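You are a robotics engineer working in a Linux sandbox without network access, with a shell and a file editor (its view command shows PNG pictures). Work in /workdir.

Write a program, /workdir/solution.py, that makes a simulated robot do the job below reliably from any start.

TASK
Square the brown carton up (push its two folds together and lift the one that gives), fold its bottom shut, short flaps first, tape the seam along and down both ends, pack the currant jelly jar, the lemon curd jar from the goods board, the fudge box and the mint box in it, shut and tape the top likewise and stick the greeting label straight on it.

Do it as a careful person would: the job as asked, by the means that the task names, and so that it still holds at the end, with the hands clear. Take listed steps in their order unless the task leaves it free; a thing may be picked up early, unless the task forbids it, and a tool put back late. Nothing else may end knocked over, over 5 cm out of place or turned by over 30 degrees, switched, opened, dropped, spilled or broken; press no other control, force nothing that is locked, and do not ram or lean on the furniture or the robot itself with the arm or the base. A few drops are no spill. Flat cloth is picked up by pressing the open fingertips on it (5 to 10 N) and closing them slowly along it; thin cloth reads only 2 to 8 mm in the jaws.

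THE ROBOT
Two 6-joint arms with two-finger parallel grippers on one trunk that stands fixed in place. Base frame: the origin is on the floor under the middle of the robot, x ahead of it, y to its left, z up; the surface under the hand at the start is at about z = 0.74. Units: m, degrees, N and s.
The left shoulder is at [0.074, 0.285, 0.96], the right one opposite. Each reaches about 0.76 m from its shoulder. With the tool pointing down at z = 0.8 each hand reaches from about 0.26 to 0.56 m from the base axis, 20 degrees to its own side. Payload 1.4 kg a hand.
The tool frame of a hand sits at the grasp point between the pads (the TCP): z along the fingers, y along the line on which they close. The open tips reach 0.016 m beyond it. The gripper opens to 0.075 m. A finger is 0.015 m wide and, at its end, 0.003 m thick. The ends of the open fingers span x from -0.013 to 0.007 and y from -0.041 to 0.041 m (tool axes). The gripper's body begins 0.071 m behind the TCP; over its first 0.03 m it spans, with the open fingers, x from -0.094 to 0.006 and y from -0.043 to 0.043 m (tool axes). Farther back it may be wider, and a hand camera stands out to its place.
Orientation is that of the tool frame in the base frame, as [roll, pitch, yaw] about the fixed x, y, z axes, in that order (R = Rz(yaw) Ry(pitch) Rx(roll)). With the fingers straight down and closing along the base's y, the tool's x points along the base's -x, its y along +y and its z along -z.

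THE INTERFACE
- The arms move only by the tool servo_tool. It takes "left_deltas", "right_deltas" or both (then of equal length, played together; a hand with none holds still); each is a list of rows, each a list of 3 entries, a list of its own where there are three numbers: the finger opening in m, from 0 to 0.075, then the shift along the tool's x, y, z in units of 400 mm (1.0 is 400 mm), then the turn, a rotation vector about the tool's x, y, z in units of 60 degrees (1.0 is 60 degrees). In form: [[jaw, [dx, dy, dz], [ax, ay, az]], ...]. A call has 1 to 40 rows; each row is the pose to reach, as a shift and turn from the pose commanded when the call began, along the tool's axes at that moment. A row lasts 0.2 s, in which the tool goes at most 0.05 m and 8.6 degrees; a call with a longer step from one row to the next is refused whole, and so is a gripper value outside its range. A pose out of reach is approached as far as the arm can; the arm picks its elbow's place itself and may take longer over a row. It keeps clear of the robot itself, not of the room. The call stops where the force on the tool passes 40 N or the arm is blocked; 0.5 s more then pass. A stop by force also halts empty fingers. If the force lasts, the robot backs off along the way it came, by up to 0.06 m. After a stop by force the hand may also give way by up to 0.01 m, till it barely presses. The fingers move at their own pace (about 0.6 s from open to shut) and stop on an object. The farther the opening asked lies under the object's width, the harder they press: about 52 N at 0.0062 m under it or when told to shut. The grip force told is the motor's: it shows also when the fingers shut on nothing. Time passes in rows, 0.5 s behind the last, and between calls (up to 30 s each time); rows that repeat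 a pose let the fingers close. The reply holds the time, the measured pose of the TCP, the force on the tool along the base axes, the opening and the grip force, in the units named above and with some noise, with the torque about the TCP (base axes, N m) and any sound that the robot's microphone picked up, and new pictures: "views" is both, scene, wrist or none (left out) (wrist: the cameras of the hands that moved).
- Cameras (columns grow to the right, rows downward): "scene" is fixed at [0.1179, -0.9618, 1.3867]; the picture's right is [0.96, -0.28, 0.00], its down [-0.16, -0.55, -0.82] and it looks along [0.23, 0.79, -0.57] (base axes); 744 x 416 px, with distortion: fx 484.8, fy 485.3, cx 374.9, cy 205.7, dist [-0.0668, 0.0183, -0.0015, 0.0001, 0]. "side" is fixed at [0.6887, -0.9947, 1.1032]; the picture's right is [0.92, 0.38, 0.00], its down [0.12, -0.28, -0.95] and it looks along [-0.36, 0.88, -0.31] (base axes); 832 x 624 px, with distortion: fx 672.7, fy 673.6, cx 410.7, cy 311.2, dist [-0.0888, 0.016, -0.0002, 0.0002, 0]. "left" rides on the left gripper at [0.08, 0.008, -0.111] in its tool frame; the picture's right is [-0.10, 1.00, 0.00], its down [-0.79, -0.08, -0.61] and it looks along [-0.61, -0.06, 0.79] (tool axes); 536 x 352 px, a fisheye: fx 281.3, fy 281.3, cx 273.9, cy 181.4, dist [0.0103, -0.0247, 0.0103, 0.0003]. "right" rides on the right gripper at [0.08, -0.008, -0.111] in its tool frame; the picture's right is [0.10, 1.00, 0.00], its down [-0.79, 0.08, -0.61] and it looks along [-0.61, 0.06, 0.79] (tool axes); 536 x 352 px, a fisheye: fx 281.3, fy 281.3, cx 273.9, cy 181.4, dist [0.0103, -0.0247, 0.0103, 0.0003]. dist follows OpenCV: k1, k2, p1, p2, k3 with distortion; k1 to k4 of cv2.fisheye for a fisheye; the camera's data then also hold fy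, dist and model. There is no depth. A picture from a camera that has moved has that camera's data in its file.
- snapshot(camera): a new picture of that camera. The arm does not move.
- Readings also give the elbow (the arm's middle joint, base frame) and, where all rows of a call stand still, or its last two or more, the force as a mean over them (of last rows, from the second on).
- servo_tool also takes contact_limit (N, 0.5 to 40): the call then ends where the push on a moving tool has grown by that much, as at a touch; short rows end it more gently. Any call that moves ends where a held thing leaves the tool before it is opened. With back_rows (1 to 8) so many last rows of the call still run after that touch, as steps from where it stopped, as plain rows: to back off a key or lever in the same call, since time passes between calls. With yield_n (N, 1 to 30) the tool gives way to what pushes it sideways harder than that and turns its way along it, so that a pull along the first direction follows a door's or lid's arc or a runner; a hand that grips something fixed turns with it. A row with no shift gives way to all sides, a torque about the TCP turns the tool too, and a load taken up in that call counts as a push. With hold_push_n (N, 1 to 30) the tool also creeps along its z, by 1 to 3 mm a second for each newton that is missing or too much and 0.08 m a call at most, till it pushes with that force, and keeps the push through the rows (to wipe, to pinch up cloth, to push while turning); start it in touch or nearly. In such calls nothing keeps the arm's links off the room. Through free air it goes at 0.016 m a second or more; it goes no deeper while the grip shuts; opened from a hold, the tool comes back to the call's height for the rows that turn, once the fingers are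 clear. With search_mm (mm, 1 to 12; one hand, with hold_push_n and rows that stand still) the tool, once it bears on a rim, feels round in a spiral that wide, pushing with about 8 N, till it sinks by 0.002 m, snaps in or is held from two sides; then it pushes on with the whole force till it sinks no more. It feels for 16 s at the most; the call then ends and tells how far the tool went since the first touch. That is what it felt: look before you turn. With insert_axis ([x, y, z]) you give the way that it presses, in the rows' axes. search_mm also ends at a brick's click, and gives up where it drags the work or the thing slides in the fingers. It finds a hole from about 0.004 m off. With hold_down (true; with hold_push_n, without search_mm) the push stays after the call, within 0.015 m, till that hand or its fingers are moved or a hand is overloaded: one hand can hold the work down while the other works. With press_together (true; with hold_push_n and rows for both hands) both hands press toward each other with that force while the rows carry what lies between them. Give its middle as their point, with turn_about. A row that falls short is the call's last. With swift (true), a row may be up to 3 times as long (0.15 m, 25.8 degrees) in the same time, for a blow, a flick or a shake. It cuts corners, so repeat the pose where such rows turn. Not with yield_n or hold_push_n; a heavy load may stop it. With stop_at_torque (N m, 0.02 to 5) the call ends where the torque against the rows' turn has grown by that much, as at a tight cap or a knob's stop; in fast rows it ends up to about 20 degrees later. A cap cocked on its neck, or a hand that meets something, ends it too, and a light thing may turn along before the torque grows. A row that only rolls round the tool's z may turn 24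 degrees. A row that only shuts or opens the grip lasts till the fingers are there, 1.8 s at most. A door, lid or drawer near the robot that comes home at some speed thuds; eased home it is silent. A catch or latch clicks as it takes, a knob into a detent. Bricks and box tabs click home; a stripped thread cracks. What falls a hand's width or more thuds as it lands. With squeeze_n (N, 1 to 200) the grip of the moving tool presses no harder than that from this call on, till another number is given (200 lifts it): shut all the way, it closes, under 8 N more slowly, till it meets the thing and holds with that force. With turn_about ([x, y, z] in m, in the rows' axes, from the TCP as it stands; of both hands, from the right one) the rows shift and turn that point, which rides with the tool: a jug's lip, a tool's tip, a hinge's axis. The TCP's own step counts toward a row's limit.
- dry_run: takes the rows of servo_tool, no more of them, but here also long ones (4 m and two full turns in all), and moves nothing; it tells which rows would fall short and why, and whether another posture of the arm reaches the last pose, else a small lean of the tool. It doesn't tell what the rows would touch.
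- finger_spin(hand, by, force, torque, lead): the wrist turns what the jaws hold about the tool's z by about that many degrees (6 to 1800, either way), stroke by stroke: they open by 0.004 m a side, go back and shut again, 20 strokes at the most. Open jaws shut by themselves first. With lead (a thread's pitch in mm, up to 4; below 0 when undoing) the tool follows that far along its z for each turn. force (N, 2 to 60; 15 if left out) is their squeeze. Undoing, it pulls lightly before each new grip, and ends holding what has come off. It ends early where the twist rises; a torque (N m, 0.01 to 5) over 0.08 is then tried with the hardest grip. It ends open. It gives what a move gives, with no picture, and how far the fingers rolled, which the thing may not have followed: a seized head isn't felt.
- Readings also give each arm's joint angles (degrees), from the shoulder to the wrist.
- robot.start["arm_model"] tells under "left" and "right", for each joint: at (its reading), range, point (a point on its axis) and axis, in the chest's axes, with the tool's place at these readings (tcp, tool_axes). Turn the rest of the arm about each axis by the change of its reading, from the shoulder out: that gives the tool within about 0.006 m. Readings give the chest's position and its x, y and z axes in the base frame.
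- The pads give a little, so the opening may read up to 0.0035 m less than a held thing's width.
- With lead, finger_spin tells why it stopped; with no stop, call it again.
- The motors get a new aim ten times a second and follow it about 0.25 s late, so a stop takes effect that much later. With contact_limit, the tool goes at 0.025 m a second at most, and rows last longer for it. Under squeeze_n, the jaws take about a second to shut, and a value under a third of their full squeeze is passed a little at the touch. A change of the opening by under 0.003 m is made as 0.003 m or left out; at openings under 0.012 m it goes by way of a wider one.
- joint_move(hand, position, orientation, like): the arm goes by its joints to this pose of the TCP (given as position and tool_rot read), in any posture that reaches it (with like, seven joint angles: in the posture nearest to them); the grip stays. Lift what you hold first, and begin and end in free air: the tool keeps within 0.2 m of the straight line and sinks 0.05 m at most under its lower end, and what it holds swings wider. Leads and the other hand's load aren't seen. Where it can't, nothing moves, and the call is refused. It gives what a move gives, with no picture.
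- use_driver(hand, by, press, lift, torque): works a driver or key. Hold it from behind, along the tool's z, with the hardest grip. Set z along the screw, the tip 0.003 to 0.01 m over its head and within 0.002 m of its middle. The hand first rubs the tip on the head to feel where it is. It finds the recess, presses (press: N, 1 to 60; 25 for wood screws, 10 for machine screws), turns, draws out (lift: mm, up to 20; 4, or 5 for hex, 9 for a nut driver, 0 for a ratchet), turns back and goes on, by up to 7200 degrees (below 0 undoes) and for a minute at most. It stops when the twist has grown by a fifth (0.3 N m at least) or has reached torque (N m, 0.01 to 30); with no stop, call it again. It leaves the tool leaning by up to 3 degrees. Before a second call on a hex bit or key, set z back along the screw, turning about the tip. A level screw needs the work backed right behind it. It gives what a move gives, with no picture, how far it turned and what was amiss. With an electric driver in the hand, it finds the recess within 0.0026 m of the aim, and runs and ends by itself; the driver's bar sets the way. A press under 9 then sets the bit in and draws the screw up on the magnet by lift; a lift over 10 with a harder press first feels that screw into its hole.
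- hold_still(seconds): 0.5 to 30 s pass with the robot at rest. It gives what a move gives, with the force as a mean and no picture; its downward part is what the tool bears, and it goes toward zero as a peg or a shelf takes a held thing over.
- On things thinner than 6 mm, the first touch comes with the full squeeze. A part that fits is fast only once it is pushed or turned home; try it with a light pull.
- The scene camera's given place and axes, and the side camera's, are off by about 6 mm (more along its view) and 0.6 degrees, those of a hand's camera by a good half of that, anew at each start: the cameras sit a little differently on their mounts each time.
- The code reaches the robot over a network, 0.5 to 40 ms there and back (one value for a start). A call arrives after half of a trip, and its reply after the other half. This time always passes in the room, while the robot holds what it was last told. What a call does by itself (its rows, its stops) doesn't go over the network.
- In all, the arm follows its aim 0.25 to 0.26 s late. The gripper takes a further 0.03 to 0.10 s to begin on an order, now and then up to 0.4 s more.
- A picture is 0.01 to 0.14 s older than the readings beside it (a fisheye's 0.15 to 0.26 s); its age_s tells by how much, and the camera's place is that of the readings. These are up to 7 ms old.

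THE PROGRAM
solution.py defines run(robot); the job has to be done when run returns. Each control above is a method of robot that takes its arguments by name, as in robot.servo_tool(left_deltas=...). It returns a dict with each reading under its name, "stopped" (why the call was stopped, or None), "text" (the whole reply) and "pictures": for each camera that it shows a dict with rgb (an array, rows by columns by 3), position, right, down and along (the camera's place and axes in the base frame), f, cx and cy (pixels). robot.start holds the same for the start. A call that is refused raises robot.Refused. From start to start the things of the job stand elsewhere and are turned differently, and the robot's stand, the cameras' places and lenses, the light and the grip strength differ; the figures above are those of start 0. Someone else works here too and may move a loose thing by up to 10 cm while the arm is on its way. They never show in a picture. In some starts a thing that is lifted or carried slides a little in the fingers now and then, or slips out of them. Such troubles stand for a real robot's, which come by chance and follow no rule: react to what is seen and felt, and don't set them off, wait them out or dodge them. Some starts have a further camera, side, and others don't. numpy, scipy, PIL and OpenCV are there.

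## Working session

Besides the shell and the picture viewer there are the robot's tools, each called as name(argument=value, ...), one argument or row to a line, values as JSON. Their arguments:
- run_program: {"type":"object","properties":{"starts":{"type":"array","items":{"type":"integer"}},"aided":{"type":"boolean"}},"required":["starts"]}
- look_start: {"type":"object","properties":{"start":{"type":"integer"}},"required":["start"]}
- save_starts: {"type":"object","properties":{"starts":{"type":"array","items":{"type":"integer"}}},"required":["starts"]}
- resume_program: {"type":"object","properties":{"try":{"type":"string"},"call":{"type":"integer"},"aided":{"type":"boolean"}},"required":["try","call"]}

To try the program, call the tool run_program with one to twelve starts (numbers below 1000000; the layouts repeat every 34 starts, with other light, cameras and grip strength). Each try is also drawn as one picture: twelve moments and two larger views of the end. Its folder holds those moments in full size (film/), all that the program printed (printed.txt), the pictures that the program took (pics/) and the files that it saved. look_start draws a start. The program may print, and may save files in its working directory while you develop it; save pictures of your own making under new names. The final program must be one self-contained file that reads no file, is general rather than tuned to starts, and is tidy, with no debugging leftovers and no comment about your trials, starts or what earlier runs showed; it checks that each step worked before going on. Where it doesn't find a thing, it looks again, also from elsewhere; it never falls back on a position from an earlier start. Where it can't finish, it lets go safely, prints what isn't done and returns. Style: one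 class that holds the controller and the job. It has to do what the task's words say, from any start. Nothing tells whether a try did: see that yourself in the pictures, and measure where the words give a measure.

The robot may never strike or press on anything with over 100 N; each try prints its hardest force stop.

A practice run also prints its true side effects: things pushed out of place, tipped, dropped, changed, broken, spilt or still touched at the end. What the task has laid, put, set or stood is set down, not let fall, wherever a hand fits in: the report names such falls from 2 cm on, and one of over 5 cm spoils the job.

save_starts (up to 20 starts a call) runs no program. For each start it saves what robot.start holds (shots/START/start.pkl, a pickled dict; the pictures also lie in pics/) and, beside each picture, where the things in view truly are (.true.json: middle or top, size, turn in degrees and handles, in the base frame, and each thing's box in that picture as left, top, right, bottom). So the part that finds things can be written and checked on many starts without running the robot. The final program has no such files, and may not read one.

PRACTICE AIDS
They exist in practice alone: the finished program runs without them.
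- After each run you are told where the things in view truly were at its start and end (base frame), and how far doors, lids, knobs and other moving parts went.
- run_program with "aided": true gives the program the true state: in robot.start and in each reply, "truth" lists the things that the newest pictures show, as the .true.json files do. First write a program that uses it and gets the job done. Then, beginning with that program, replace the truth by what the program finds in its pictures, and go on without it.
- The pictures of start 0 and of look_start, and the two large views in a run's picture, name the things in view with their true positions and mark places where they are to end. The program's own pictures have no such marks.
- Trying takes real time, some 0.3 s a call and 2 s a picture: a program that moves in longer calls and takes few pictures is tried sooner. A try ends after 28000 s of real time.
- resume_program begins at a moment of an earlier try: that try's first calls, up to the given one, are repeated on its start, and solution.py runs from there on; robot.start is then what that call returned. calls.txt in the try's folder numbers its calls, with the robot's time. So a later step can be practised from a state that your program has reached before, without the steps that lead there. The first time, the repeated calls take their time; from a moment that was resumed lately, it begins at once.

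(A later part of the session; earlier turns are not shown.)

```bash
cd /workdir; cat src/72_carry.py src/74_fold.py
```

```text
    # ------------------------------------------------------------------ carrying the empty carton

    def work_places(self, end):
        """Frames of the standing carton, that end up, at which both arms can work on it, and what each costs."""
        x, y = options(np.arange(0.39, 0.5, 0.015), np.arange(-0.36, 0.01, 0.015))
        yaw = 108 + np.degrees(np.arctan2(y + 0.3, x - 0.06)) * 0.7
        spots = pose(np.c_[x, y, 0 * x + TABLE + 0.02], spin(2, yaw))
        needed = np.vstack([lattice([-0.15, 0.15], np.linspace(-0.09, 0.09, 7), [0.02]),
                            lattice(np.linspace(-0.11, 0.11, 7), [-0.15, 0.1], [-0.015])])
        room = self.room(place(spots, needed), ("carton", "tape gun") + self.packed)
        cost = (np.hypot(2 * (x - 0.44), y + 0.13) + 8 * np.maximum(0.02 - room, 0)
                + 8 * np.maximum(self.edge + 0.115 - x, 0))
        best = np.argmin(cost)
        height = TABLE + (0.127 if end == "bottom" else SHUT)
        return [(pose([x[best], y[best], height], spin(2, yaw[best] + turn + half) @ spin(0, 90 - 90 * ENDS[end])),
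                 0.0002 * abs(turn)) for turn in (0, -10, 10, 25, 45, -30, 65, -55, 90) for half in (0, 180)]

    def flap_grips(self, side, reach=(0.052,), slants=np.arange(-70, 71, 10)):
        """Tool poses, in a flap's frame, that take it by its faces, and the choices that they stand for."""
        half = self.wall(side, 0)[1] / 2 - 0.02
        choice = options(np.linspace(-half, half, 7), reach, slants, [0, 180])
        along, reach, slant, roll = choice
        return tip_at(np.c_[along, 0 * along, reach], spin(1, slant) @ DOWN @ spin(2, roll)), choice

    def plan_carry(self, frame, targets):
        """How to take the carton by a flap and set it down at the best of some frames with their costs."""
        plates, plans = self.plates(self.shear, self.bends).values(), []
        for side in HINGE:
            grips, (along, _, slant, _) = self.flap_grips(side, [0.05])
            flap, later = (self.flap("bottom", side, self.bends["bottom", side], s) for s in (self.shear, min(self.shear, RELAXED)))
            fit = np.minimum(self.fitting(flap @ grips, plates, 0.04), 0.01)
            grips, along, fit = grips[fit > 0.003], along[fit > 0.003], fit[fit > 0.003]
            rim = place(frame @ flap, FLAP * UP)
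            swivels = [0] if abs((frame @ flap)[2, 0]) < 0.8 else [0, -12, 12, -24, 24]
            swung = pose(rim, spin(2, swivels)) @ pose(-rim) @ frame
            taken, grips = (swung[:, None] @ flap @ grips).reshape(-1, 4, 4), later @ grips
            steps = np.stack([backed(taken, 0.045), taken, shifted(taken, 0.04 * UP)], 1)
            cramped = np.maximum(0.01 - self.room(place(swung, self.outline(plates, 0.03)[0])), 0)
            cost = ((0.00012 + cramped)[:, None] * np.abs(swivels)[:, None] + 0.05 * np.abs(along)).ravel()
            for hand in HANDS:
                ends = np.array([[at @ grips, shifted(at @ grips, 0.02 * UP)] for at, _ in targets])
                ease = np.minimum(self.solve(hand, ends)[1].min(1), 10) * 0.001
                prices = np.array([price for _, price in targets])
                goal = np.argmax(ease - prices[:, None] - (ease < 0.003), 0)
                enough = np.minimum(fit, 2 * ease[goal, np.arange(len(grips))])
                total = cost + np.tile(prices[goal], len(swivels))
                best, worth = self.choose(hand, steps, total, np.tile(enough, len(swivels)), jaw=0.05,
                                          ignore=["carton"], other=False)
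                swivel, k = swivels[best // len(grips)], best % len(grips)
                plans.append(SimpleNamespace(hand=hand, side=side, tool=taken[best], grip=grips[k], swivel=swivel,
                                             target=targets[goal[k]][0], worth=worth, merit=worth - total[best]))
        return max(plans, key=lambda plan: plan.merit)

    def take_flap(self, hand, tool, jaw, keep=False):
        """Grip a flap by its faces; where the fingers shut on something else, let go and say False."""
        if not keep:
            self.make_way(hand, tool)
        self.go(hand, backed(tool, 0.04), jaw)
        self.settle(hand)
        if self.line(**{hand: tool}, speed=0.05):
            self.settle(hand, within=0.004, tries=1)
            if jaw > 0.04:
                self.grip(hand, 0, squeeze_n=20)
            if 0.0013 < self.grip(hand, 0, squeeze_n=200) < 0.005:
                return True
        self.leave(hand, jaw)
        return False

    def leave(self, hand, jaw, back=0.045):
        """Open the fingers and draw them back."""
        self.load[hand], self.bearing[hand] = None, TIP * UP
        self.grip(hand, jaw, push={hand: 0 * UP})
        self.line(**{hand: backed(self.aimed(hand), back)}, speed=0.08)

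    def carry(self, targets):
        """Take the empty carton by a flap and stand it at one of some frames."""
        frame = self.at["carton"]
        plan = self.plan_carry(frame, targets)
        hand, goal, relaxed = plan.hand, plan.target @ plan.grip, min(self.shear, RELAXED)
        self.rest(MATE[hand])
        if not self.take_flap(hand, plan.tool, 0.06 if plan.swivel else 0.04):
            return self.inspect(frame, slack=14)
        corners = lattice([-0.095, 0, 0.095], [-0.066, 0, 0.066], [-0.115, -0.04, 0.04, 0.115])
        self.take("carton", hand, inverse(plan.grip), 0.1, np.c_[corners, 0 * corners[:, 0] + 0.012])
        self.line(**{hand: shifted(plan.tool, 0.04 * UP)}, speed=0.05)
        self.go(hand, shifted(goal, 0.02 * UP), speed=0.15)
        self.settle(hand, within=0.004, tries=1)
        self.line(**{hand: goal}, speed=0.03)
        self.leave(hand, 0.035)
        self.shear = relaxed
        self.inspect(plan.target, slack=14)

    def take(self, name, hand, in_hand, mass, balls, centre=(0, 0, 0)):
        """Record that a hand bears a thing: its frame in the tool's, its mass and balls that cover it."""
        self.forget(name)
        self.load[hand] = SimpleNamespace(name=name, frame=in_hand, mass=mass, centre=place(in_hand, centre),
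                                          balls=np.c_[place(in_hand, balls[:, :3]), balls[:, 3]])

    def bring(self, end, within=0.02):
        """Stand the carton, that end up, where both arms can work on it, its x axis to the left."""
        for attempt in range(6):
            targets = self.work_places(end)
            frame, best = self.at["carton"], targets[0][0]
            if (frame[2, 2] * ENDS[end] > 0.9 and np.linalg.norm(frame[:2, 3] - best[:2, 3]) < within * (1 + attempt / 4)
                    and abs(wrap(heading(frame[:3, 0]) - heading(best[:3, 0]), 180)) < 400 * within * (1 + attempt / 4)):
                break
            if self.taped:
                self.shove(best)
            else:
                self.carry(targets)
        else:
            raise Unfinished("the carton cannot be stood where it is to be worked on")
        if frame[:3, 0] @ best[:3, 0] < 0:
            self.bends = {(e, OPPOSITE[side]): bend for (e, side), bend in self.bends.items()}
            self.note("carton", frame @ pose(matrix=spin(2, 180)))

    # ------------------------------------------------------------------ folding the flaps

    def other_plates(self, end, side):
        """The carton's parts but for one flap, and the goods in it, as they stand."""
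        return [box for name, box in self.obstacles.items()
                if name.startswith(("carton",) + self.packed) and name != f"carton {end} {side}"]

    @staticmethod
    def rolling(choice, angle):
        """Tool poses, in the upright flap's frame: they bend it gripped, then press it on with the outer fingertip."""
        along, first_slant, roll, last_slant, last_bend = choice
        t, opened = np.clip((angle - GRIPPED) / 30, 0, 1), angle > GRIPPED
        axes = (spin(0, min(angle, GRIPPED) * (1 - t) + last_bend * t) @ spin(1, first_slant * (1 - t) + last_slant * t)
                @ DOWN @ spin(2, roll))
        spot = np.multiply.outer(along, EX) + spin(0, angle) @ [0, 0.002 * opened, np.interp(angle, [55, 125], [0.056, 0.052])]
        return pose(spot, axes) @ pose(np.multiply.outer(opened * (roll / 90 - 1), 0.015 * EY) - TIP * UP)

    def plan_crease(self, end, side, last):
        """Which hand is to crease a short flap, and how."""
        upright = self.at["carton"] @ self.flap(end, side, 0, self.shear)
        choice = options(np.linspace(-0.06, 0.06, 9), np.arange(-60, 61, 10), [0, 180], np.arange(-40, 41, 10), [-20, -5, 10, 25])
        choice = choice[:, np.abs(choice[1] - choice[3]) <= 30]
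        first = self.bends[end, side]
        tools = [upright @ self.rolling(choice, max(a, first)) for a in (0, 28, GRIPPED, GRIPPED + 1, 70, 85, last)]
        tools = np.stack([backed(tools[0], 0.035)] + tools, 1)
        plans = []
        for hand in HANDS:
            margin = self.solve(hand, tools)[1].min(1)
            able = np.flatnonzero(margin >= min(margin.max() - 3, 3))
            fit = self.fitting(tools[able], self.other_plates(end, side), 0.03, 4).min(1)
            cost = 0.00002 * np.abs(choice[1] - choice[3])[able] + 0.02 * np.abs(choice[0, able])
            best, worth = self.choose(hand, tools[able], cost, np.minimum(fit, 0.012), jaw=0.03, ignore=("carton",) + self.packed,
                                      other=False)
            plans.append(SimpleNamespace(hand=hand, choice=choice[:, able[best]], upright=upright, worth=worth))
        return max(plans, key=lambda plan: plan.worth)

    def crease(self, end, side, last):
        """Bend a short flap in past flat and hold it there, so that it stays low when it springs back."""
        plan, first = self.plan_crease(end, side, last), self.bends[end, side]
        hand = plan.hand

        def way(*angles):
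            return {hand: [plan.upright @ self.rolling(plan.choice, angle) for angle in angles]}

        tool = way(first)[hand][0]
        self.make_way(hand, np.array(way(first, 55, last)[hand]))
        if first > GRIPPED:
            self.go(hand, shifted(tool, 0.03 * UP), 0.03)
        elif self.take_flap(hand, tool, 0.03):
            self.bearing[hand] = place(inverse(tool), plan.upright[:3, 3])
            self.lean(**{hand: -7 * UP})
            self.line(**way(*np.linspace(first, GRIPPED, 5)[1:]), speed=0.05, turn_speed=25)
        else:
            return
        first = max(first, GRIPPED)
        self.jaw[hand], self.bearing[hand] = 0.03, np.array([0, 0.015 * (1 - plan.choice[2] / 90), TIP])
        self.line(**way(first + 2), speed=0.03, hold=2, push={hand: -6 * UP - plan.upright[:3, 1]})
        self.line(**way(*np.linspace(first, last, 8)[1:]), speed=0.04, turn_speed=25, hold=1, push={hand: -6 * UP})
        self.robot.hold_still(seconds=SETTING_TIME)
        back = way(last - 15, 85)[hand]
        self.line(**{hand: back + [shifted(back[1], 0.03 * UP), backed(shifted(back[1], 0.05 * UP), 0.02)]}, speed=0.06,
                  push={hand: [0 * UP] * 3})
        self.bearing[hand] = TIP * UP
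        self.bends[end, side], self.shear = 0.6 * last, np.clip(self.shear, -4, 4)

    def seam(self, end):
        """A frame on the middle of the shut upper end: x along the seam to the left, z up."""
        frame = self.at["carton"]
        return pose(frame[:3, 3] + SHUT * UP, spin(2, heading(frame[:3, 0])))

    def plan_long(self, end, side, other):
        """How the left hand is to grip a long flap so that it can bend it nearly flat."""
        frame, first = self.at["carton"], self.bends[end, side]
        grips, (along, reach, _, _) = self.flap_grips(side, [0.045, 0.055], np.arange(-100, 101, 10))
        tools = np.stack([frame @ self.flap(end, side, max(a, first), self.shear) @ grips for a in (0, 25, 50, 78)], 1)
        others = self.other_plates(end, side)
        fit = np.minimum(self.fitting(tools[:, 0], others + [self.obstacles[f"carton {end} {side}"]], 0.035),
                         2 * self.fitting(tools[:, 1:3], others, 0.004).min(1) + 0.004)
        fit = np.minimum(fit, self.fitting(tools[:, 3], [block(frame, [0.217, 0.157, 0.1])], 0.004) + 0.01)
        tools = np.concatenate([backed(tools[:, :1], 0.04), tools], 1)
        best, worth = self.choose("left", tools, 0.05 * (0.055 - reach), np.minimum(fit, 0.012), jaw=0.004,
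                                  ignore=("carton",) + self.packed, other=other)
        return SimpleNamespace(grip=grips[best], worth=worth)

    def plan_holding(self, end):
        """Where the right hand's open fingertips hold both short flaps down, clear of the far long flap."""
        seam = self.seam(end)
        rims = [FLAP * np.sin(np.radians(min(self.bends[end, side], 90))) for side in ("left", "right")]
        across, pitch, turn = options([0.01, 0.02, 0.03], np.arange(5, 31, 5), [-12, 0, 12])
        spots = np.c_[0 * across + (rims[0] - rims[1]) / 2, across, 0 * across - 0.011]
        tools = seam @ tip_at(spots, attitude(turn - 90, pitch))
        tools = np.stack([shifted(tools, 0.05 * UP), tools], 1)
        walls = [box for name, box in self.obstacles.items() if name.endswith(("front", "back"))]
        cost = 0.1 * np.abs(across - 0.02) + 0.0001 * (np.abs(pitch - 20) + 2 * np.abs(turn))
        best, worth = self.choose("right", tools, cost, np.minimum(self.fitting(tools, walls, OPEN).min(1), 0.008), jaw=OPEN,
                                  ignore=("carton",) + self.packed, other=False)
        return SimpleNamespace(tool=tools[best, 1], worth=worth)

    def fold_long(self, end, side, holding):
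        """Bend a long flap over the short ones and hold it there; the right hand may keep those down at first."""
        frame, first = self.at["carton"], self.bends[end, side]
        if holding:
            hold = self.plan_holding(end).tool
            self.make_way("right", hold)
            self.go("right", shifted(hold, 0.05 * UP), OPEN)
            self.settle("right")
            self.line(right=shifted(hold, -(hold[:3, 3] - self.seam(end)[:3, 3]) @ frame[:3, 0] * frame[:3, 0]), speed=0.04,
                      push={"right": -2.5 * UP})
        else:
            self.rest("right")
        grip = self.plan_long(end, side, True).grip

        def way(*angles):
            return [frame @ self.flap(end, side, angle, self.shear) @ grip for angle in angles]

        taken = self.take_flap("left", way(first)[0], 0.03, keep=holding)
        if taken:
            self.bearing["left"] = inverse(grip)[:3, 3]
            self.lean(left=-4 * UP)
            self.line(left=way(*np.linspace(first, max(first, 45), 6)[1:]), speed=0.05, turn_speed=25)
        if holding:
            self.line(right=shifted(backed(self.aimed("right"), 0.1), 0.01 * UP), push={"right": 0 * UP})
        if taken:
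            self.line(left=way(55, 65, 78), speed=0.05, turn_speed=25)
            self.robot.hold_still(seconds=SETTING_TIME)
            self.line(left=way(65, 50), speed=0.05, push={"left": 0 * UP})
            self.leave("left", 0.02, 0.05)
            self.bends.update({(end, side): 44.0, (end, "left"): 84.0, (end, "right"): 84.0})

    def fold(self, end):
        """Fold one end's flaps in, the short ones first, each till it stays far enough down."""
        far, near = ("front", "back") if end == "bottom" else ("back", "front")
        over_jars = 105 if end == "top" else 122
        for side, last in (("left", over_jars), ("right", 122), (far, 78), (near, 78)):
            for attempt in range(5):
                if self.bends[end, side] > 0.6 * last - (13 if last == 78 else 9):
                    break
                if attempt == 4:
                    raise Unfinished(f"a {end} flap does not stay down")
                self.bring(end, 0.04)
                if last == 78:
                    self.fold_long(end, side, side == far)
                else:
                    self.crease(end, side, last)
                self.inspect(self.at["carton"], 8 if last > 78 else 0, [(end, side)])
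```

```bash
cd /workdir; cat src/76_tape.py src/78_turn.py
```

```text
    # ------------------------------------------------------------------ taping

    @staticmethod
    def gun_grips(rolled):
        """Tool poses in the gun's frame: the one kind is for taping, the other reaches it where it lies."""
        return pose([-0.087, -0.024, 0.029], attitude(0, [12, 5, 19], 180) if rolled else attitude(0, [35, 25, 45]))

    def plan_gun(self, frames, rolled):
        """The right hand's best grip on the gun at each of some frames, and its worth."""
        grips = self.gun_grips(rolled)
        tools = np.array(frames) @ grips[:, None]
        tools = np.concatenate([tools, backed(tools, 0.06)], 1)
        best, worth = self.choose("right", tools, [0, 0.001, 0.001], 0.012, jaw=0.05, skip=FINGERTIPS,
                                  ignore=["tape gun"], other=False)
        return SimpleNamespace(hand="right", grip=grips[best], worth=worth)

    def parking_place(self):
        """A place near the gun's own where it can be taken in the grip for taping."""
        home = self.gun_home
        x, y, turn = options(np.arange(max(self.edge + 0.1, 0.32), 0.53, 0.02), home[1, 3] + np.arange(-0.02, 0.07, 0.02),
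                             np.arange(65, 116, 10))
        frames = pose(np.c_[x, y, 0 * x + TABLE], spin(2, turn + np.degrees(np.arctan2(y + 0.3, x - 0.06))))
        points = place(frames, GUN_BALLS[:, :3])
        room = np.minimum(self.room(points, ("tape gun",)) - 0.05,
                          self.distance(points, block(self.at["carton"], [0.22, 0.16, 0.3])).min(-1) - 0.14)
        ease = np.min([self.solve("right", frames[:, None] @ self.gun_grips(rolled))[1].max(1) for rolled in (0, 1)], 0)
        return frames[np.argmax(np.minimum(ease, 15) * 0.005 + np.minimum(room, 0) - 0.1 * np.abs(y - home[1, 3]))]

    def take_gun(self, rolled, also=()):
        """Pick the tape gun up by its handle, in a grip that serves at other frames too."""
        for attempt in range(3):
            grip = self.reach_for("tape gun", lambda: self.plan_gun([self.at["tape gun"], *also], rolled), 0.05, 0.06).grip
            tool = self.at["tape gun"] @ grip
            self.line(right=tool, speed=0.06)
            self.settle("right")
            if 0.018 < self.grip("right", 0, squeeze_n=200) < 0.026:
                self.take("tape gun", "right", inverse(grip), 0.46, GUN_BALLS, (-0.01, -0.015, 0.029))
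                self.line(right=shifted(tool, 0.04 * UP), speed=0.05, hold=1)
                return
            self.leave("right", 0.05, 0.06)
        raise Unfinished("the tape gun cannot be gripped")

    def put_down(self, hand, frame, jaw, back=0.06):
        """Set what a hand bears down at a frame and let go of it."""
        load = self.load[hand]
        tool = frame @ inverse(load.frame)
        self.make_way(hand, tool)
        self.go(hand, shifted(tool, 0.03 * UP), speed=0.15)
        self.settle(hand, within=0.004, tries=1)
        self.line(**{hand: shifted(tool, 0.002 * UP)}, speed=0.025)
        self.load[hand] = None
        self.line(**{hand: tool}, hold=2, push={hand: -UP})
        self.leave(hand, jaw, back)
        self.note(load.name, frame)

    def move_gun(self, frame):
        self.take_gun(False, [frame])
        self.put_down("right", frame, 0.05)

    def rolling_gun(self, seam, stops):
        """Tool poses that have the roller's axis at places (along, up) of the seam's frame, the gun leaning onward."""
        along, up, lean = np.transpose(stops)
        axes = spin(1, lean) @ aim(EY, -UP)
        return seam @ pose(np.stack([along, 0 * along, up], -1), axes) @ pose(-ROLLER) @ inverse(self.load["right"].frame)

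    def plan_shutting(self, seam, other):
        """Where the left hand's open fingertips press both long flaps down, out of the gun's way."""
        along, pitch, turn = options([0.04, 0.055, 0.07], np.arange(20, 56, 5), [-15, 0, 15])
        tools = seam @ tip_at(np.outer(along, EX), attitude(180 + turn, pitch))
        cost = 0.1 * np.abs(along - 0.05) + 0.0001 * (np.abs(pitch - 38) + 2 * np.abs(turn))
        best, worth = self.choose("left", np.stack([shifted(tools, z * UP) for z in (0.08, 0)], 1), cost, 0.012, jaw=OPEN,
                                  ignore=("carton",) + self.packed, other=other)
        return SimpleNamespace(tool=tools[best], worth=worth)

    def plan_steadying(self, seam, others):
        """Where the left fingertips press the carton onto the table while the gun goes on and down the far end."""
        spots = place(seam, lattice(np.arange(-0.08, 0.09, 0.04), [-0.058, 0.058], [0]))
        tools = tip_at(spots[:, None], STANCES).reshape(-1, 4, 4)
        q, margin = self.solve("left", tools)
        tools, q = tools[margin > 2], q[margin > 2]
        balls = self.arm_balls("left", q, 0, FINGERTIPS)
        gap = np.min([self.apart("left", *balls, other) for other in others], 0)
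        best, worth = self.choose("left", np.stack([shifted(tools, z * UP) for z in (0.02, 0)], 1),
                                  0.01 * tools[:, 2, 2], np.minimum(gap, 0.025), jaw=0, skip=FINGERTIPS,
                                  ignore=("carton",) + self.packed, other=False,
                                  extra=[block(seam @ pose(-0.06 * UP), [0.217, 0.157, 0.1])])
        return SimpleNamespace(tool=tools[best], worth=worth)

    def roll(self, seam, stops, forces, speed=0.025, hold=0):
        """Roll the gun through stops with forces (along, up); says whether more tape was heard to come off."""
        heard = len(self.sounds)
        push = {"right": [along * seam[:3, 0] + up * UP for along, up in forces]}
        if not self.line(right=self.rolling_gun(seam, stops), speed=speed, hold=hold, push=push):
            raise Unfinished("the tape gun was stopped")
        return "rip" in self.sounds[heard:]

    def lay_tape(self, end):
        """Run the gun up one end wall, along the seam and down the other, and cut; says whether all was laid."""
        seam, r = self.seam(end), ROLLER_RADIUS
        edge, onward = LENGTH / 2 + CARD, seam[:3, 0]
        wall, first, last, deep = edge + r, 15, 52, -0.046
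        start = self.rolling_gun(seam, [(-wall - 0.02, deep, first)])[0]
        hold = self.plan_shutting(seam, self.solve("right", self.rolling_gun(seam, [(-0.025, r, first)]))[0][0]).tool
        self.go("left", shifted(hold, 0.08 * UP), OPEN)
        self.go("right", shifted(start, -0.01 * onward))
        self.settle("left")
        self.line(left=shifted(hold, 0.02 * UP), speed=0.04, push={"left": -5 * UP})
        self.jaw["left"] = 0.026
        self.line(left=shifted(hold, 0.002 * UP), speed=0.02, hold=3, push={"left": -9 * UP})
        if self.miss("left")[2] > 0.012:
            raise Unfinished("the flaps do not go down")
        self.bends.update({(end, side): 90.0 for side in HINGE})
        self.note("carton", self.at["carton"])
        self.bearing["right"] = place(self.load["right"].frame, ROLLER)
        self.line(right=start, speed=0.03)
        self.settle("right")
        heard = len(self.sounds)
        laid = [any(self.roll(seam, [(-wall, deep, first)], [(0, 0), (force, 0)], 0.02, 2) for force in (4.5, 6, 7.5))]
        laid.append(self.roll(seam, [(-wall, -0.006, first)], [(5, 1)] * 2, 0.02))
        corner = [(-edge - r * np.cos(a), r * np.sin(a), first) for a in np.radians([0, 30, 60, 90])]
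        self.roll(seam, corner, [(2, 0), (2, -2), (1.5, -4), (1.5, -6)], 0.015)
        laid.append(self.roll(seam, [(-0.02, r, first + 5)], [(1.5, -7)] * 6))
        self.line(left=shifted(hold, 0.012 * UP), speed=0.02, push={"left": 0 * UP})
        self.line(left=shifted(hold, 0.04 * UP + 0.03 * onward))
        rest = [(-0.02, r, first + 5), (0.04, r, 38), (edge, r, last), (wall, deep, last), (wall + 0.01, deep, 28)]
        steady = self.plan_steadying(seam, self.solve("right", self.rolling_gun(seam, rest))[0]).tool
        self.go("left", shifted(steady, 0.02 * UP), 0)
        self.line(left=steady, speed=0.025)
        self.lean(left=-9 * UP)
        laid.append(self.roll(seam, [rest[1], (edge - 0.006, r, last)], [(1.5, -7)] * 2))
        self.lean(left=-9 * UP + 3 * onward, right=-3 * UP)
        corner = [(edge + r * np.cos(a), r * np.sin(a), last) for a in np.radians([90, 60, 30, 0])]
        self.roll(seam, corner + [(wall, -0.008, last)], [(1, -3), (0, -2), (-1, -1), (-3, 0), (-4.5, 0)], 0.015, 1)
        laid.append(any(self.roll(seam, [(wall, deep - 0.004, last)], [(-force, -1)] * 3, 0.015, 2) for force in (5, 6.5, 8)))
        whole = all(laid) and "snap" not in self.sounds[heard:]
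        for lean in (40, 30, 22):
            self.roll(seam, [(wall + 0.0003 * (42 - lean), deep - 0.004, lean)], [(-5, 0)], 0.02, 2)
            if "snap" in self.sounds[heard:]:
                break
        self.roll(seam, [(wall + 0.03, deep, 35), (wall + 0.03, 0.05, 35)], [(0, 0)] * 4, 0.06)
        self.bearing["right"] = TIP * UP
        self.lean(left=0 * UP)
        self.line(left=shifted(steady, 0.025 * UP))
        self.rest("left")
        return whole

    def tape(self, end):
        """Shut an end's folded flaps and tape them."""
        self.rest("left")
        if self.gun_home is None:
            self.gun_home = self.at["tape gun"]
            self.move_gun(self.parking_place())
        for attempt in range(2):
            parked = self.at["tape gun"]
            self.take_gun(True)
            whole = self.lay_tape(end)
            self.put_down("right", parked, 0.05)
            self.taped += (end,)
            self.inspect(self.at["carton"])
            if whole:
                return
            self.bring(end, 0.04)
        raise Unfinished(f"the tape does not hold on the {end}")

    # ------------------------------------------------------------------ moving the taped carton

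    def plan_pinch(self, middles, alongs):
        """Fingertip poses on both end walls, leaning enough to grip, that follow a way of the point between them."""
        plan = SimpleNamespace(worth=np.inf, tools={})
        turn, roll = options(np.arange(-90, 91, 7.5), [1, -1])
        bulk = block(pose(np.mean(middles, 0), aim(UP, alongs[len(alongs) // 2])), [0.216, 0.3, 0.26])
        for hand in HANDS:
            inward = SIDE[hand] * np.array(alongs)
            down = rotation(np.outer(np.radians(turn), inward.mean(0))) @ -UP
            axes = aim(0.67 * inward.mean(0) + 0.74 * down, roll[:, None] * np.cross(down, inward.mean(0)))
            tools = tip_at(middles - 0.11 * inward, axes[:, None])
            best, worth = self.choose(hand, tools, 0.00002 * np.abs(turn), 0.012, jaw=0, skip=FINGERTIPS,
                                      ignore=("carton",) + self.packed, other=False, extra=[bulk])
            plan.tools[hand], plan.worth = tools[best], min(plan.worth, worth)
        return plan

    def pinch(self, middles, alongs):
        """Press a fingertip on each end wall and move the carton by them."""
        tools = self.plan_pinch(middles, alongs).tools
        self.make_way("left", tools["left"])
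        for hand in HANDS:
            self.go(hand, shifted(tools[hand][0], -0.018 * SIDE[hand] * alongs[0]), 0)
        self.settle(*HANDS)
        self.line(*(tools[h][0] for h in HANDS), speed=0.02)
        self.lean(**{h: 8 * SIDE[h] * alongs[0] for h in HANDS})
        for k in range(1, len(middles)):
            lift = 0.5 * UP * (middles[k][2] > middles[k - 1][2] - 0.001)
            self.line(*(tools[h][k] for h in HANDS), speed=0.04, push={h: 8 * SIDE[h] * alongs[k] + lift for h in HANDS})
        self.lean(left=0 * UP, right=0 * UP)
        self.line(*(shifted(tools[h][-1], -0.02 * SIDE[h] * alongs[-1]) for h in HANDS), speed=0.04)

    def shove(self, target):
        """Slide the standing carton toward a frame, turning it by 25 degrees at most."""
        frame = self.at["carton"]
        turn = np.clip(wrap(heading(target[:3, 0]) - heading(frame[:3, 0]), 180), -25, 25)
        goal = pose(np.r_[target[:2, 3], frame[2, 3]], spin(2, turn) @ frame[:3, :3])
        way = np.array([blend(frame, goal, t) for t in (0, 0.5, 1)])
        self.pinch(way[:, :3, 3] + 0.02 * frame[:3, 2], way[:, :3, 0] * np.sign(frame[1, 0]))
        self.inspect(goal)

    @staticmethod
    def tipped(frame, quarters):
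        """The frame of the carton with a shut bottom after quarter turns about its seam."""
        axes = frame[:3, :3] @ spin(0, 90 * quarters)
        return pose(np.r_[frame[:2, 3], TABLE + (0.127, WIDTH / 2 + CARD, SHUT)[round(axes[2, 2]) + 1]], axes)

    def turn_over(self):
        """Stand the carton on its bottom: lifted by its ends off the middle, it tips over one edge and then the next."""
        for attempt in range(6):
            frame = self.at["carton"]
            if frame[2, 2] > 0.9:
                return self.bring("top")
            if frame[2, 2] < -0.9:
                self.bring("bottom", 0.04)
                frame = self.at["carton"]
                onward, pivot, edge, carry = np.cross(frame[:3, 0], UP), (-0.048, 0.0), (0.0785, -0.127), 0.08
            else:
                onward, pivot, edge, carry = -frame[:3, 2], (-0.04, 0.022), (SHUT, -0.0785), 0.04
            arm = np.subtract(edge, pivot)
            start = frame[:3, 3] + pivot[0] * onward + pivot[1] * UP
            high, low = TABLE + np.hypot(*arm) + 0.012, TABLE + arm[0]
            way = [(0, start[2]), ((carry - 0.05) / 2, high), (carry - 0.05, high), (carry, (high + low) / 2), (carry, low - 0.002)]
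            self.pinch(np.array([np.r_[start[:2] + ahead * onward[:2], z] for ahead, z in way]), [frame[:3, 0]] * len(way))
            quarter = round(np.cross(UP, onward) @ frame[:3, 0])
            frame = shifted(frame, (carry + pivot[0] - pivot[1]) * onward)
            self.inspect(self.tipped(frame, quarter), otherwise=[self.tipped(frame, k * quarter) for k in (0, 2, 3)])
        raise Unfinished("the carton does not turn over")
```

```bash
cd /workdir; cat src/80_pack.py src/82_label.py src/90_run.py dev/trial.py dev/onpaper.py dev/paper.py
```

```text
    # ------------------------------------------------------------------ packing

    def plan_move(self, name, hand, spots, costs):
        """How a hand is to take one of the goods and set it down at the best of some frames, which may lean."""
        jar = name.endswith("jar")
        pitches = np.arange(-20, 51, 10)
        grips = pose((0.056 if jar else 0.036) * UP, spin(2, 90) @ attitude(0, pitches))
        turns = spin(2, np.arange(0, 360, 15 if jar else 180))
        takes = self.at[name] @ pose(matrix=turns)[:, None] @ grips
        chosen = [self.choose(hand, np.stack([backed(tools, 0.07), tools, shifted(tools, 0.05 * UP)], 1), 0, 0.008,
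                              jaw=OPEN, ignore=[name, "goods board"], other=False) for tools in np.swapaxes(takes, 0, 1)]
        tools = (spots[:, None] @ grips).reshape(-1, 4, 4)
        rise = 0.19 if self.within_carton(spots[0]) else 0.05
        tools = np.stack([shifted(tools, z * UP) for z in (0, 0.03, 0.06, 0.1, rise)], 1)
        enough = np.tile([worth for _, worth in chosen], len(spots))
        able = np.flatnonzero(self.solve(hand, tools)[1].min(1) + 1000 * np.minimum(enough, 0) > 1)
        if not len(able):
            return SimpleNamespace(worth=-1.0)
        near = [box for key, box in self.obstacles.items() if key.startswith(("carton",) + self.packed)]
        enough = np.minimum(enough[able], self.fitting(tools[able], near, 0.061 if jar else 0.058).min(1) + 0.003)
        cost = (np.reshape(costs, (-1, 1)) + 0.00002 * np.abs(pitches)).ravel()[able]
        best, worth = self.choose(hand, tools[able], cost, enough, jaw=0.06, other=False,
                                  ignore=(name, "carton", "goods board") + self.packed)
        spot, k = divmod(able[best], len(grips))
        turn = pose(matrix=turns[chosen[k][0]])
        return SimpleNamespace(hand=hand, grip=turn @ grips[k], spot=spots[spot] @ inverse(turn), worth=worth, rise=rise)

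    def within_carton(self, frame):
        return (np.abs(place(inverse(self.at["carton"]), frame[:3, 3]))[:2] < [LENGTH / 2, WIDTH / 2]).all()

    def plan_packing(self, name):
        """Into the carton at once if a hand reaches both places, else to where the right hand can take over."""
        jar = name.endswith("jar")
        x, y, yaw, lean = options([-0.006, 0, 0.006, 0.012][jar:], [-0.006, 0, 0.006], np.arange(0, 360, 15 if jar else 90),
                                  [-14, -7, 0, 7, 14])
        floor = TABLE + 2 * CARD - self.at["carton"][2, 3] + 0.026 * np.abs(np.sin(np.radians(lean)))
        spots = self.at["carton"] @ pose(np.c_[x + SLOTS[name][0], y + SLOTS[name][1], floor], spin(2, yaw) @ spin(1, lean))
        rim = self.outline(self.parts(name), 0.012)[0]
        near = [box for key, box in self.obstacles.items() if key.startswith(self.packed + tuple(f"carton {s}" for s in HINGE))]
        gap = np.min([self.distance(place(spots, rim), box).min(-1) for box in near], 0)
        costs = 0.0002 * np.abs(lean) + 0.05 * np.hypot(x, y) + np.maximum(0.008 - gap, 0)
        plans = [self.plan_move(name, hand, spots[gap > 0.002], costs[gap > 0.002]) for hand in HANDS]
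        plan = max(plans, key=lambda plan: plan.worth + 0.002 * (plan is plans[1]))
        if plan.worth > 0 or np.linalg.norm((self.at[name][:3, 3] - self.base["right"])[:2]) < 0.47:
            return plan
        x, y, yaw = options(np.arange(max(self.edge + 0.05, 0.26), 0.55, 0.02), np.arange(-0.3, 0.13, 0.02),
                            [0] if jar else [75, 90, 105, 255, 270, 285])
        spots = np.c_[x, y, 0 * x + TABLE]
        board = self.distance(spots + 0.004 * UP, block(self.at["goods board"], [0.18, 0.18, 1]))
        spots[:, 2] += BOARD * (board < 0)
        room = np.minimum(self.room((spots + 0.03 * UP)[:, None], (name, "goods board")) - 0.035, np.abs(board) + 0.01 * (board < 0))
        costs = 0.2 * np.maximum(np.hypot(x - 0.06, y + 0.3) - 0.43, 0) + np.maximum(0.045 - room, 0) - 0.01 * y
        order = np.argsort(costs)[:40]
        turns = spin(2, np.arange(0, 360, 30) if jar else [0])
        spots = pose(spots[order, None], spin(2, yaw[order])[:, None] @ turns).reshape(-1, 4, 4)
        return self.plan_move(name, "left", spots, np.repeat(costs[order], len(turns)))

    def pack(self, name):
        """Put one of the goods into the carton."""
        jar = name.endswith("jar")
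        width, height = (0.053, 0.072) if jar else (0.05, 0.042)
        balls = np.c_[lattice([0], [-0.01, 0.01] if not jar else [0], [0.025, height - 0.022]), [0.028] * (4 - 2 * jar)]
        for attempt in range(6):
            self.bring("top", 0.04)
            plan = self.reach_for(name, lambda: self.feasible(self.plan_packing(name), f"reach the {name}"), OPEN, 0.07)
            hand, tool = plan.hand, self.at[name] @ plan.grip
            self.line(**{hand: tool}, speed=0.06)
            self.settle(hand, within=0.003, tries=1)
            if abs(self.grip(hand, 0, squeeze_n=25) - width + 0.001) > 0.005:
                self.leave(hand, OPEN, 0.07)
                continue
            self.take(name, hand, inverse(plan.grip), 0.25 if jar else 0.08, balls, (0, 0, height / 2))
            self.line(**{hand: shifted(tool, 0.05 * UP)}, speed=0.08)
            tool, level = plan.spot @ plan.grip, pose(plan.spot[:3, 3], spin(2, heading(plan.spot[:3, 0])))
            if not self.within_carton(plan.spot):
                self.put_down(hand, plan.spot, OPEN, 0.07)
                continue
            self.make_way(hand, shifted(tool, plan.rise * UP))
            self.go(hand, shifted(tool, plan.rise * UP), speed=0.18)
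            self.line(**{hand: shifted(tool, 0.11 * UP)}, speed=0.08)
            self.settle(hand)
            self.line(**{hand: shifted(tool, 0.012 * UP)}, speed=0.05)
            self.load[hand] = None
            self.line(**{hand: shifted(tool, -0.001 * UP)}, speed=0.02, hold=2, push={hand: -2 * UP})
            self.grip(hand, width + 0.008, push={hand: 0 * UP}, squeeze_n=200)
            self.line(**{hand: [shifted(tool, z * UP) for z in (0.05, 0.16)]}, speed=0.08)
            self.note(name, level)
            self.packed += (name,)
            return self.inspect(self.at["carton"])
        raise Unfinished(f"the {name} cannot be packed")

    @staticmethod
    def feasible(plan, what):
        if plan.worth < -0.05:
            raise Unfinished(f"the arms cannot {what}")
        return plan

    # ------------------------------------------------------------------ the label

    def label_arc(self, angles):
        """Frames of the label, level and along the seam, as the pinched end comes down about the end that is stuck."""
        angles = np.radians(angles)
        shift = np.c_[0.096 - 0.095 * np.cos(angles), 0 * angles - 0.022, 0.095 * np.sin(angles) - 0.0745]
        return self.seam("top") @ pose(matrix=spin(2, 180)) @ pose(shift)

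    def plan_label(self):
        """The left hand pinches the end that overhangs the feeder, tilting the sheet about its short axis only."""
        tilt, turn, roll = options([22, 28, 34], np.arange(-50, 51, 10), [1, -1])
        grips = tip_at([-0.039, 0, 0.0745], spin(1, tilt) @ spin(2, turn) @ aim(EX, np.outer(roll, EY)))
        taken = self.at["label"] @ grips
        tools = np.stack([backed(taken, 0.05), taken] + [frame @ grips for frame in self.label_arc([50, 6])], 1)
        best, worth = self.choose("left", tools, 0.00005 * np.abs(turn) + 0.0002 * np.abs(tilt - 28), 0.006, jaw=0.014,
                                  skip=FINGERTIPS, ignore=["label"], other=False)
        return SimpleNamespace(hand="left", grip=grips[best], worth=worth)

    def stick_label(self):
        """Peel the label off its feeder, lay it on the top from its free end and press it down."""
        self.bring("top", 0.04)
        self.rest("right")
        for attempt in range(4):
            grip = self.reach_for("label", self.plan_label, 0.03, 0.05).grip
            frame = self.at["label"]
            self.line(left=frame @ grip, speed=0.03)
            self.settle("left")
            self.grip("left", 0, squeeze_n=200)
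            self.line(left=frame @ shifted(grip, [-0.03, 0, 0.01]), speed=0.03)
            self.line(left=frame @ shifted(grip, [-0.1, 0, 0.06]), speed=0.05)
            break
        self.take("label", "left", inverse(grip), 0, np.array([(0, 0, 0.05, 0.035), (0.03, 0, 0.02, 0.035)]))
        arc = self.label_arc([52, 45, 35, 25, 15, 6]) @ grip
        self.go("left", shifted(arc[0], 0.015 * UP), speed=0.15)
        self.settle("left")
        self.line(left=arc[1:], speed=0.03)
        self.load["left"] = None
        lying = self.label_arc([0])[0]
        spots = place(lying, np.c_[[0.035, 0.005, -0.025, -0.047], [0] * 4, [0.0745] * 4])
        axes, _ = self.stance("right", spots[:1], cost=0.01 * STANCES[:, 2, 2], enough=0.02, ignore=["carton"],
                              extra=[block(self.at["carton"], [0.217, 0.157, 0.085])])
        self.go("right", tip_at(spots[0] + 0.025 * UP, axes), 0)
        self.settle("right", within=0.004, tries=1)
        self.dab(spots[0], axes)
        self.jaw["left"] = 0.014
        self.line(left=shifted(arc[-1], 0.007 * UP), hold=3)
        self.line(left=shifted(backed(arc[-1], 0.03), 0.012 * UP), speed=0.03)
        self.line(left=shifted(backed(arc[-1], 0.07), 0.03 * UP), speed=0.05)
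        self.rest("left")
        for spot in spots[1:]:
            self.line(right=[shifted(self.aimed("right"), 0.012 * UP), tip_at(spot + 0.012 * UP, axes)], speed=0.05,
                      push={"right": [0 * UP] * 4})
            self.dab(spot, axes)
        self.line(right=shifted(self.aimed("right"), 0.04 * UP), speed=0.05, push={"right": [0 * UP] * 4})
        self.note("label", lying)

    def dab(self, spot, axes):
        self.line(right=tip_at(spot, axes), speed=0.02)
        self.lean(right=-6 * UP)

    # ------------------------------------------------------------------ the job

    def look_around(self):
        views = self.survey()
        points = self.calibrate(views)
        self.take_stock([view for view in views if view.name in HANDS], points)

    def steps(self):
        return [("looking over the table", self.look_around),
                ("squaring the carton", self.square),
                ("standing it bottom up", lambda: self.bring("bottom")),
                ("folding its bottom", lambda: self.fold("bottom")),
                ("taping its bottom", lambda: self.tape("bottom")),
                ("turning it over", self.turn_over),
                *((f"packing the {name}", lambda name=name: self.pack(name)) for name in GOODS),
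                ("folding its top", lambda: self.fold("top")),
                ("taping its top", lambda: self.tape("top")),
                ("sticking the label on", self.stick_label),
                ("putting the tape gun back", lambda: self.move_gun(self.gun_home)),
                ("taking the hands clear", lambda: self.rest(*HANDS))]
"runs the job's steps with checkpoints and compares what is seen with the truth"
import sys;sys.path.insert(0,'/workdir/dev')
from exp import *
from paper import true_frame,TN
import time,traceback
def fmt(v,k=1):return '['+' '.join(f'{x:.0f}' for x in np.ravel(v)*k)+']'
T0=time.time()
class Trial(X):
    last_fit=0;verbose=();seen={}
    def say(s,*a):print(f"[{s.robot.n}] {s.reply['time']:.0f}s"+(f" real {time.time()-T0:.0f} cpu {time.process_time():.0f}" if a[0]=='CK' else ''),*a)
    def snap(s,n):
        v=super().snap(n);s.seen={**s.seen,**s.robot.truth};return v
    def true_carton(s):
        t=s.seen;a=[t[k]['now'] if 'back' not in k else 180-t[k]['now'] for k in t if k.endswith('wall')];sh=90-a[0] if a else s.shear
        A,B,bends=[],[],{}
        for k in HINGE:
            n='brown carton'+('' if k=='front' else f' {k} wall')
            if n in t:A.append(s.wall(k,sh)[0][:3,3]);B.append(t[n]['centre'])
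            for e in ENDS:
                f=t.get(f'brown carton {k} {e} flap')
                if f:F=s.flap(e,k,f['now'],sh);A+=[F[:3,3],place(F,[0,0,.038])];B+=[f['pivot'],f['centre']];bends[e,k]=f['now']
        if len(A)<4:return None
        A,B=np.array(A),np.array(B);R=Rotation.align_vectors(B-B.mean(0),A-A.mean(0))[0].as_matrix();F=pose(B.mean(0)-R@A.mean(0),R)
        if F[:3,0]@s.at['carton'][:3,0]<0:F=F@pose(matrix=spin(2,180));bends={(e,OPPOSITE[k]):v for (e,k),v in bends.items()}
        return F,sh,bends
    def compare(s,tag,F=None):
        T=s.true_carton();F=s.at['carton'] if F is None else F
        if T is None:return s.say(tag,'no truth')
        s.say(tag,fmt(F[:3,3],1e3),round(heading(F[:3,0])),'err',fmt((F-T[0])[:3,3],1e3),fmt(np.degrees(rotvec(F[:3,:3]@T[0][:3,:3].T))),f'shear {s.shear:.0f}/{T[1]:.0f} fit {s.last_fit:.2f}',
              ' '.join(f'{e[0]}{k[0]}{s.bends[e,k]:.0f}/{v:.0f}' for (e,k),v in T[2].items() if (abs(v)>4 or s.bends[e,k]) and not (e=='bottom' and s.at['carton'][2,2]>-.5 and v>85)))
    def inspect(s,expected,*a,**k):
        s.seen={};k0=getattr(s,'looks',0);V=[];snap=s.snap
        s.snap=lambda n:V.append(snap(n)) or V[-1]
        before=dict(shear=s.shear,bends=dict(s.bends),obstacles=dict(s.obstacles))
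        try:return super().inspect(expected,*a,**k)
        finally:
            del s.snap;s.compare(f'inspect({len(V)})')
            for v in V:v.fields={}
            pickle.dump(dict(V=V,expected=expected,a=a,k=k,before=before,truth=s.true_carton(),got=s.at['carton']),open(f'look{s.robot.n}.pkl','wb'))
    def locate(s,name,hand):
        s.seen={};F=super().locate(name,hand);s.check(name);return F
    def check(s,name):
        if TN.get(name,name) in s.seen:
            T=true_frame(s.seen,name);F=s.at[name];s.say('found',name,fmt(F[:2,3],1e3),'err',fmt((F-T)[:2,3],1e3),round(wrap(heading(F[:3,0])-heading(T[:3,0]),SHAPES[name][2] or 1)))
    def look_around(s):
        s.seen=dict(s.robot.truth);super().look_around();s.compare('flat')
        pickle.dump(dict(edge=s.edge,leaflet=s.obstacles.get('leaflet'),at=s.at,T=s.seen),open('room.pkl','wb'))
    def play(s,paths,**k):
        r=super().play(paths,**k);f=sys._getframe(1)
        while f.f_code.co_name in('line','lean','grip','play'):f=f.f_back
        if f.f_code.co_name in s.verbose:
            s.say(f'{f.f_code.co_name}:{f.f_lineno}',*[f"{h[0]}{fmt(s.point(h),1e3)} e{fmt(s.miss(h),1e3)} r{np.degrees(np.linalg.norm(rotvec(s.tool(h)[:3,:3]@s.aimed(h)[:3,:3].T))):.0f} w{s.width(h)*1e3:.1f}" for h in paths])
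        return r
    def ck(s,name):
        d={k:v for k,v in s.__dict__.items() if k not in('robot','verbose')};d['n']=s.robot.n;d['truth']=s.robot.truth
        pickle.dump(d,open(name+'.pkl','wb'));s.say('CK',name)
def trial(robot,ck=None,stop=99,verbose=(),cls=Trial):
    b=cls(robot,ck);b.verbose=verbose
    for k,(name,step) in list(enumerate(b.steps()))[int(ck.split('/s')[-1])+1 if ck else 0:stop+1]:
        try:step()
        except Exception as e:
            b.say('FAILED',name,repr(e),[f'{f.name}:{f.lineno}' for f in traceback.extract_tb(e.__traceback__)[1:]]);b.ck('failed');break
        b.ck(f's{k}')
    return b
import sys;sys.path.insert(0,'/workdir/dev')
from paper import *
import traceback
class Paper(X):
    def __getattribute__(s,k):
        v=object.__getattribute__(s,k)
        if k.startswith('plan_') :
            def f(*a,**kw):
                p=v(*a,**kw)
                if sys._getframe(1).f_code.co_name not in('squaring_place','plan_packing') and not s.quiet:s.out.append(f"{k[5:9]}{getattr(p,'hand',' ')[0].strip().upper()}{p.worth*1e3:.0f}")
                return p
            return f
        return v
    quiet=False
    def look_around(s):pass
    def inspect(s,expected,*a,**k):s.note('carton',expected);s.rest(*HANDS);return expected
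    def size_up(s,views,frame,*a,**k):return frame,1
    def locate(s,name,hand):return s.at[name]
    def snap(s,n):return None
    def confirm(s,views,name,frame,*a):return frame
    def grip(s,hand,jaw,*a,**k):
        super().grip(hand,jaw,*a,**k);f=sys._getframe(1).f_code.co_name;return {'take_gun':.022,'pack':.05}.get(f,.003)
    def roll(s,*a,**k):super().roll(*a,**k);return True
    def line(s,left=None,right=None,**k):
        for h,p in zip(HANDS,(left,right)):
            if p is not None:
                m=s.solve(h,np.reshape(p,(-1,4,4)))[1].min()
                if m<1.5:f=sys._getframe(1);f=f.f_back if f.f_code.co_name in('roll','leave') and f.f_back.f_code.co_name!='roll' else f.f_back.f_back if f.f_code.co_name=='roll' else f;s.out.append(f'<{h[0]}{m:.0f}@{f.f_lineno}>')
        return super().line(left,right,**k)
    def miss(s,h):return 0*UP
    fake=.003
    def drag(s,t):s.out.append('drag');super().drag(t)
def go(n):
    b=Paper(Dry(n));layout(b,n);b.out=[];t=time.time()
    try:
        for name,step in b.steps():step();b.out.append('|')
    except Exception as e:b.out.append(f"FAILED {e!r} {[f'{f.name}:{f.lineno}' for f in traceback.extract_tb(e.__traceback__)[1:]]}")
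    print(n,*b.out,f"{b.reply['time']:.0f}s/{time.time()-t:.0f}s",flush=True)
for n in map(int,sys.argv[1:]):go(n)
"the job on paper: truth instead of pictures, an ideal robot without contacts"
import sys;sys.path.insert(0,'/workdir/dev')
from exp import *
from lay import truth
import time
TN={'tape gun':'red tape gun','label':'greeting label','carton':'brown carton'}
def true_frame(T,name):
    t=T[TN.get(name,name)];F=pose(t['centre'],spin(2,t['yaw']))
    F=F@{'tape gun':pose([.0333,.007,0]),'label':pose(matrix=spin(2,90)),'carton':pose([.075,0,0],spin(0,-90))}.get(name,np.eye(4))
    F[2,3]=.748 if name in GOODS else .7461 if name=='carton' else .74;return F
class Dry(Fake):
    class Refused(Exception):pass
    def __init__(s,n):
        super().__init__(n);s.r=dict(s.start);s.r['stopped']=None;s.r['text']=''
    def servo_tool(s,**k):
        s.r=dict(s.r)
        for h in HANDS:
            rows=k.get(h+'_deltas')
            if not rows:continue
            T=pose(s.r[h+'_position'],Rotation.from_euler('xyz',s.r[h+'_tool_rot'],degrees=True).as_matrix())@pose(np.array(rows[-1][1])*.4,rotation(np.radians(rows[-1][2])*60))
            s.r[h+'_position']=T[:3,3];s.r[h+'_tool_rot']=Rotation.from_matrix(T[:3,:3]).as_euler('xyz',degrees=True);s.r[h+'_width']=rows[-1][0];n=len(rows)
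        s.r['time']+=n*.2+.5;return s.r
    def snapshot(s,camera):return s.r
    def hold_still(s,seconds):s.r['time']+=seconds;return s.r
def layout(b,n):
    T={}
    for k in(n,n+34):
        if os.path.exists(f'/workdir/shots/{k}'):T.update(truth(k))
    import glob
    for f in glob.glob('/workdir/runs/06[78]_start*/survey.pkl'):
        if int(f.split('start')[1].split('/')[0])%34==n:
            c=f'/workdir/tmp/T{n}.pkl'
            if not os.path.exists(c):pickle.dump(pickle.load(open(f,'rb'))['T'],open(c,'wb'))
            T.update(pickle.load(open(c,'rb')))
    if 'brown carton' not in T:
        t=T['brown carton inside'];T['brown carton']=dict(centre=np.array(t['top'])+.045*spin(2,t['yaw'])[:,1],yaw=t['yaw'])
    C=true_frame(T,'carton');co=place(C,np.c_[options([-.18,.18],[0],[-.128,.128]).T])
    if 'red tape gun' not in T:T['red tape gun']=dict(centre=[T['brown carton']['centre'][0]+.05,co[:,1].min()-.14,.77],yaw=0)
    if 'goods board' not in T:T['goods board']=dict(centre=np.mean([T[k]['centre'] for k in GOODS if k in T],0),yaw=T['mint box']['yaw'])
    for name in(*SHAPES,'carton'):b.note(name,true_frame(T,name))
    f=f'/workdir/tmp/room{n}.pkl'
    if os.path.exists(f):r=pickle.load(open(f,'rb'));b.edge,b.obstacles['leaflet']=r['edge'],r['leaflet']
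    else:
        b.edge=max(.17,min(co[:,0].min()-.02,b.at['goods board'][0,3]-.13));foot=max(co[:,0].max()+.04,b.at['label'][0,3]+.05)
        b.obstacles['leaflet']=block(pose([foot,b.at['label'][1,3]-.32,.74],spin(1,30))@pose([.05,0,.14]),[.1,.47,.38])
    b.obstacles['table']=brick([b.edge+.5,0,.64],[1,2,.2]);b.right_end=min(b.at['tape gun'][1,3]-.1,-.6)

def draw(b,S=420,extra=()):
    "top view"
    im=np.full((int(.85*S),int(1.25*S),3),255,np.uint8);px=lambda p:np.int32(np.c_[(.45-p[:,1])*S,(.9-p[:,0])*S])
    for k,o in sorted(b.obstacles.items(),key=lambda kv:kv[0]!='table'):
        c=place(o.frame,options([-1,1],[-1,1],[-1,1]).T*o.half)
        if k=='leaflet':
            c=place(o.frame,options(np.linspace(-1,1,30),np.linspace(-1,1,30),np.linspace(-1,1,30)).T*o.half);c=c[(c[:,2]>.74)&(c[:,2]<.76)]
        if o.rounding:cv2.circle(im,tuple(px(o.frame[None,:3,3])[0].tolist()),int(o.rounding*S),(0,0,200),1)
        else:cv2.polylines(im,[cv2.convexHull(px(c))],True,(0,100,180) if 'carton' in k else (0,0,0),1)
    for p,col in extra:
        for u in px(np.reshape(p,(-1,3))):cv2.circle(im,tuple(u.tolist()),2,col,-1)
    return im
```

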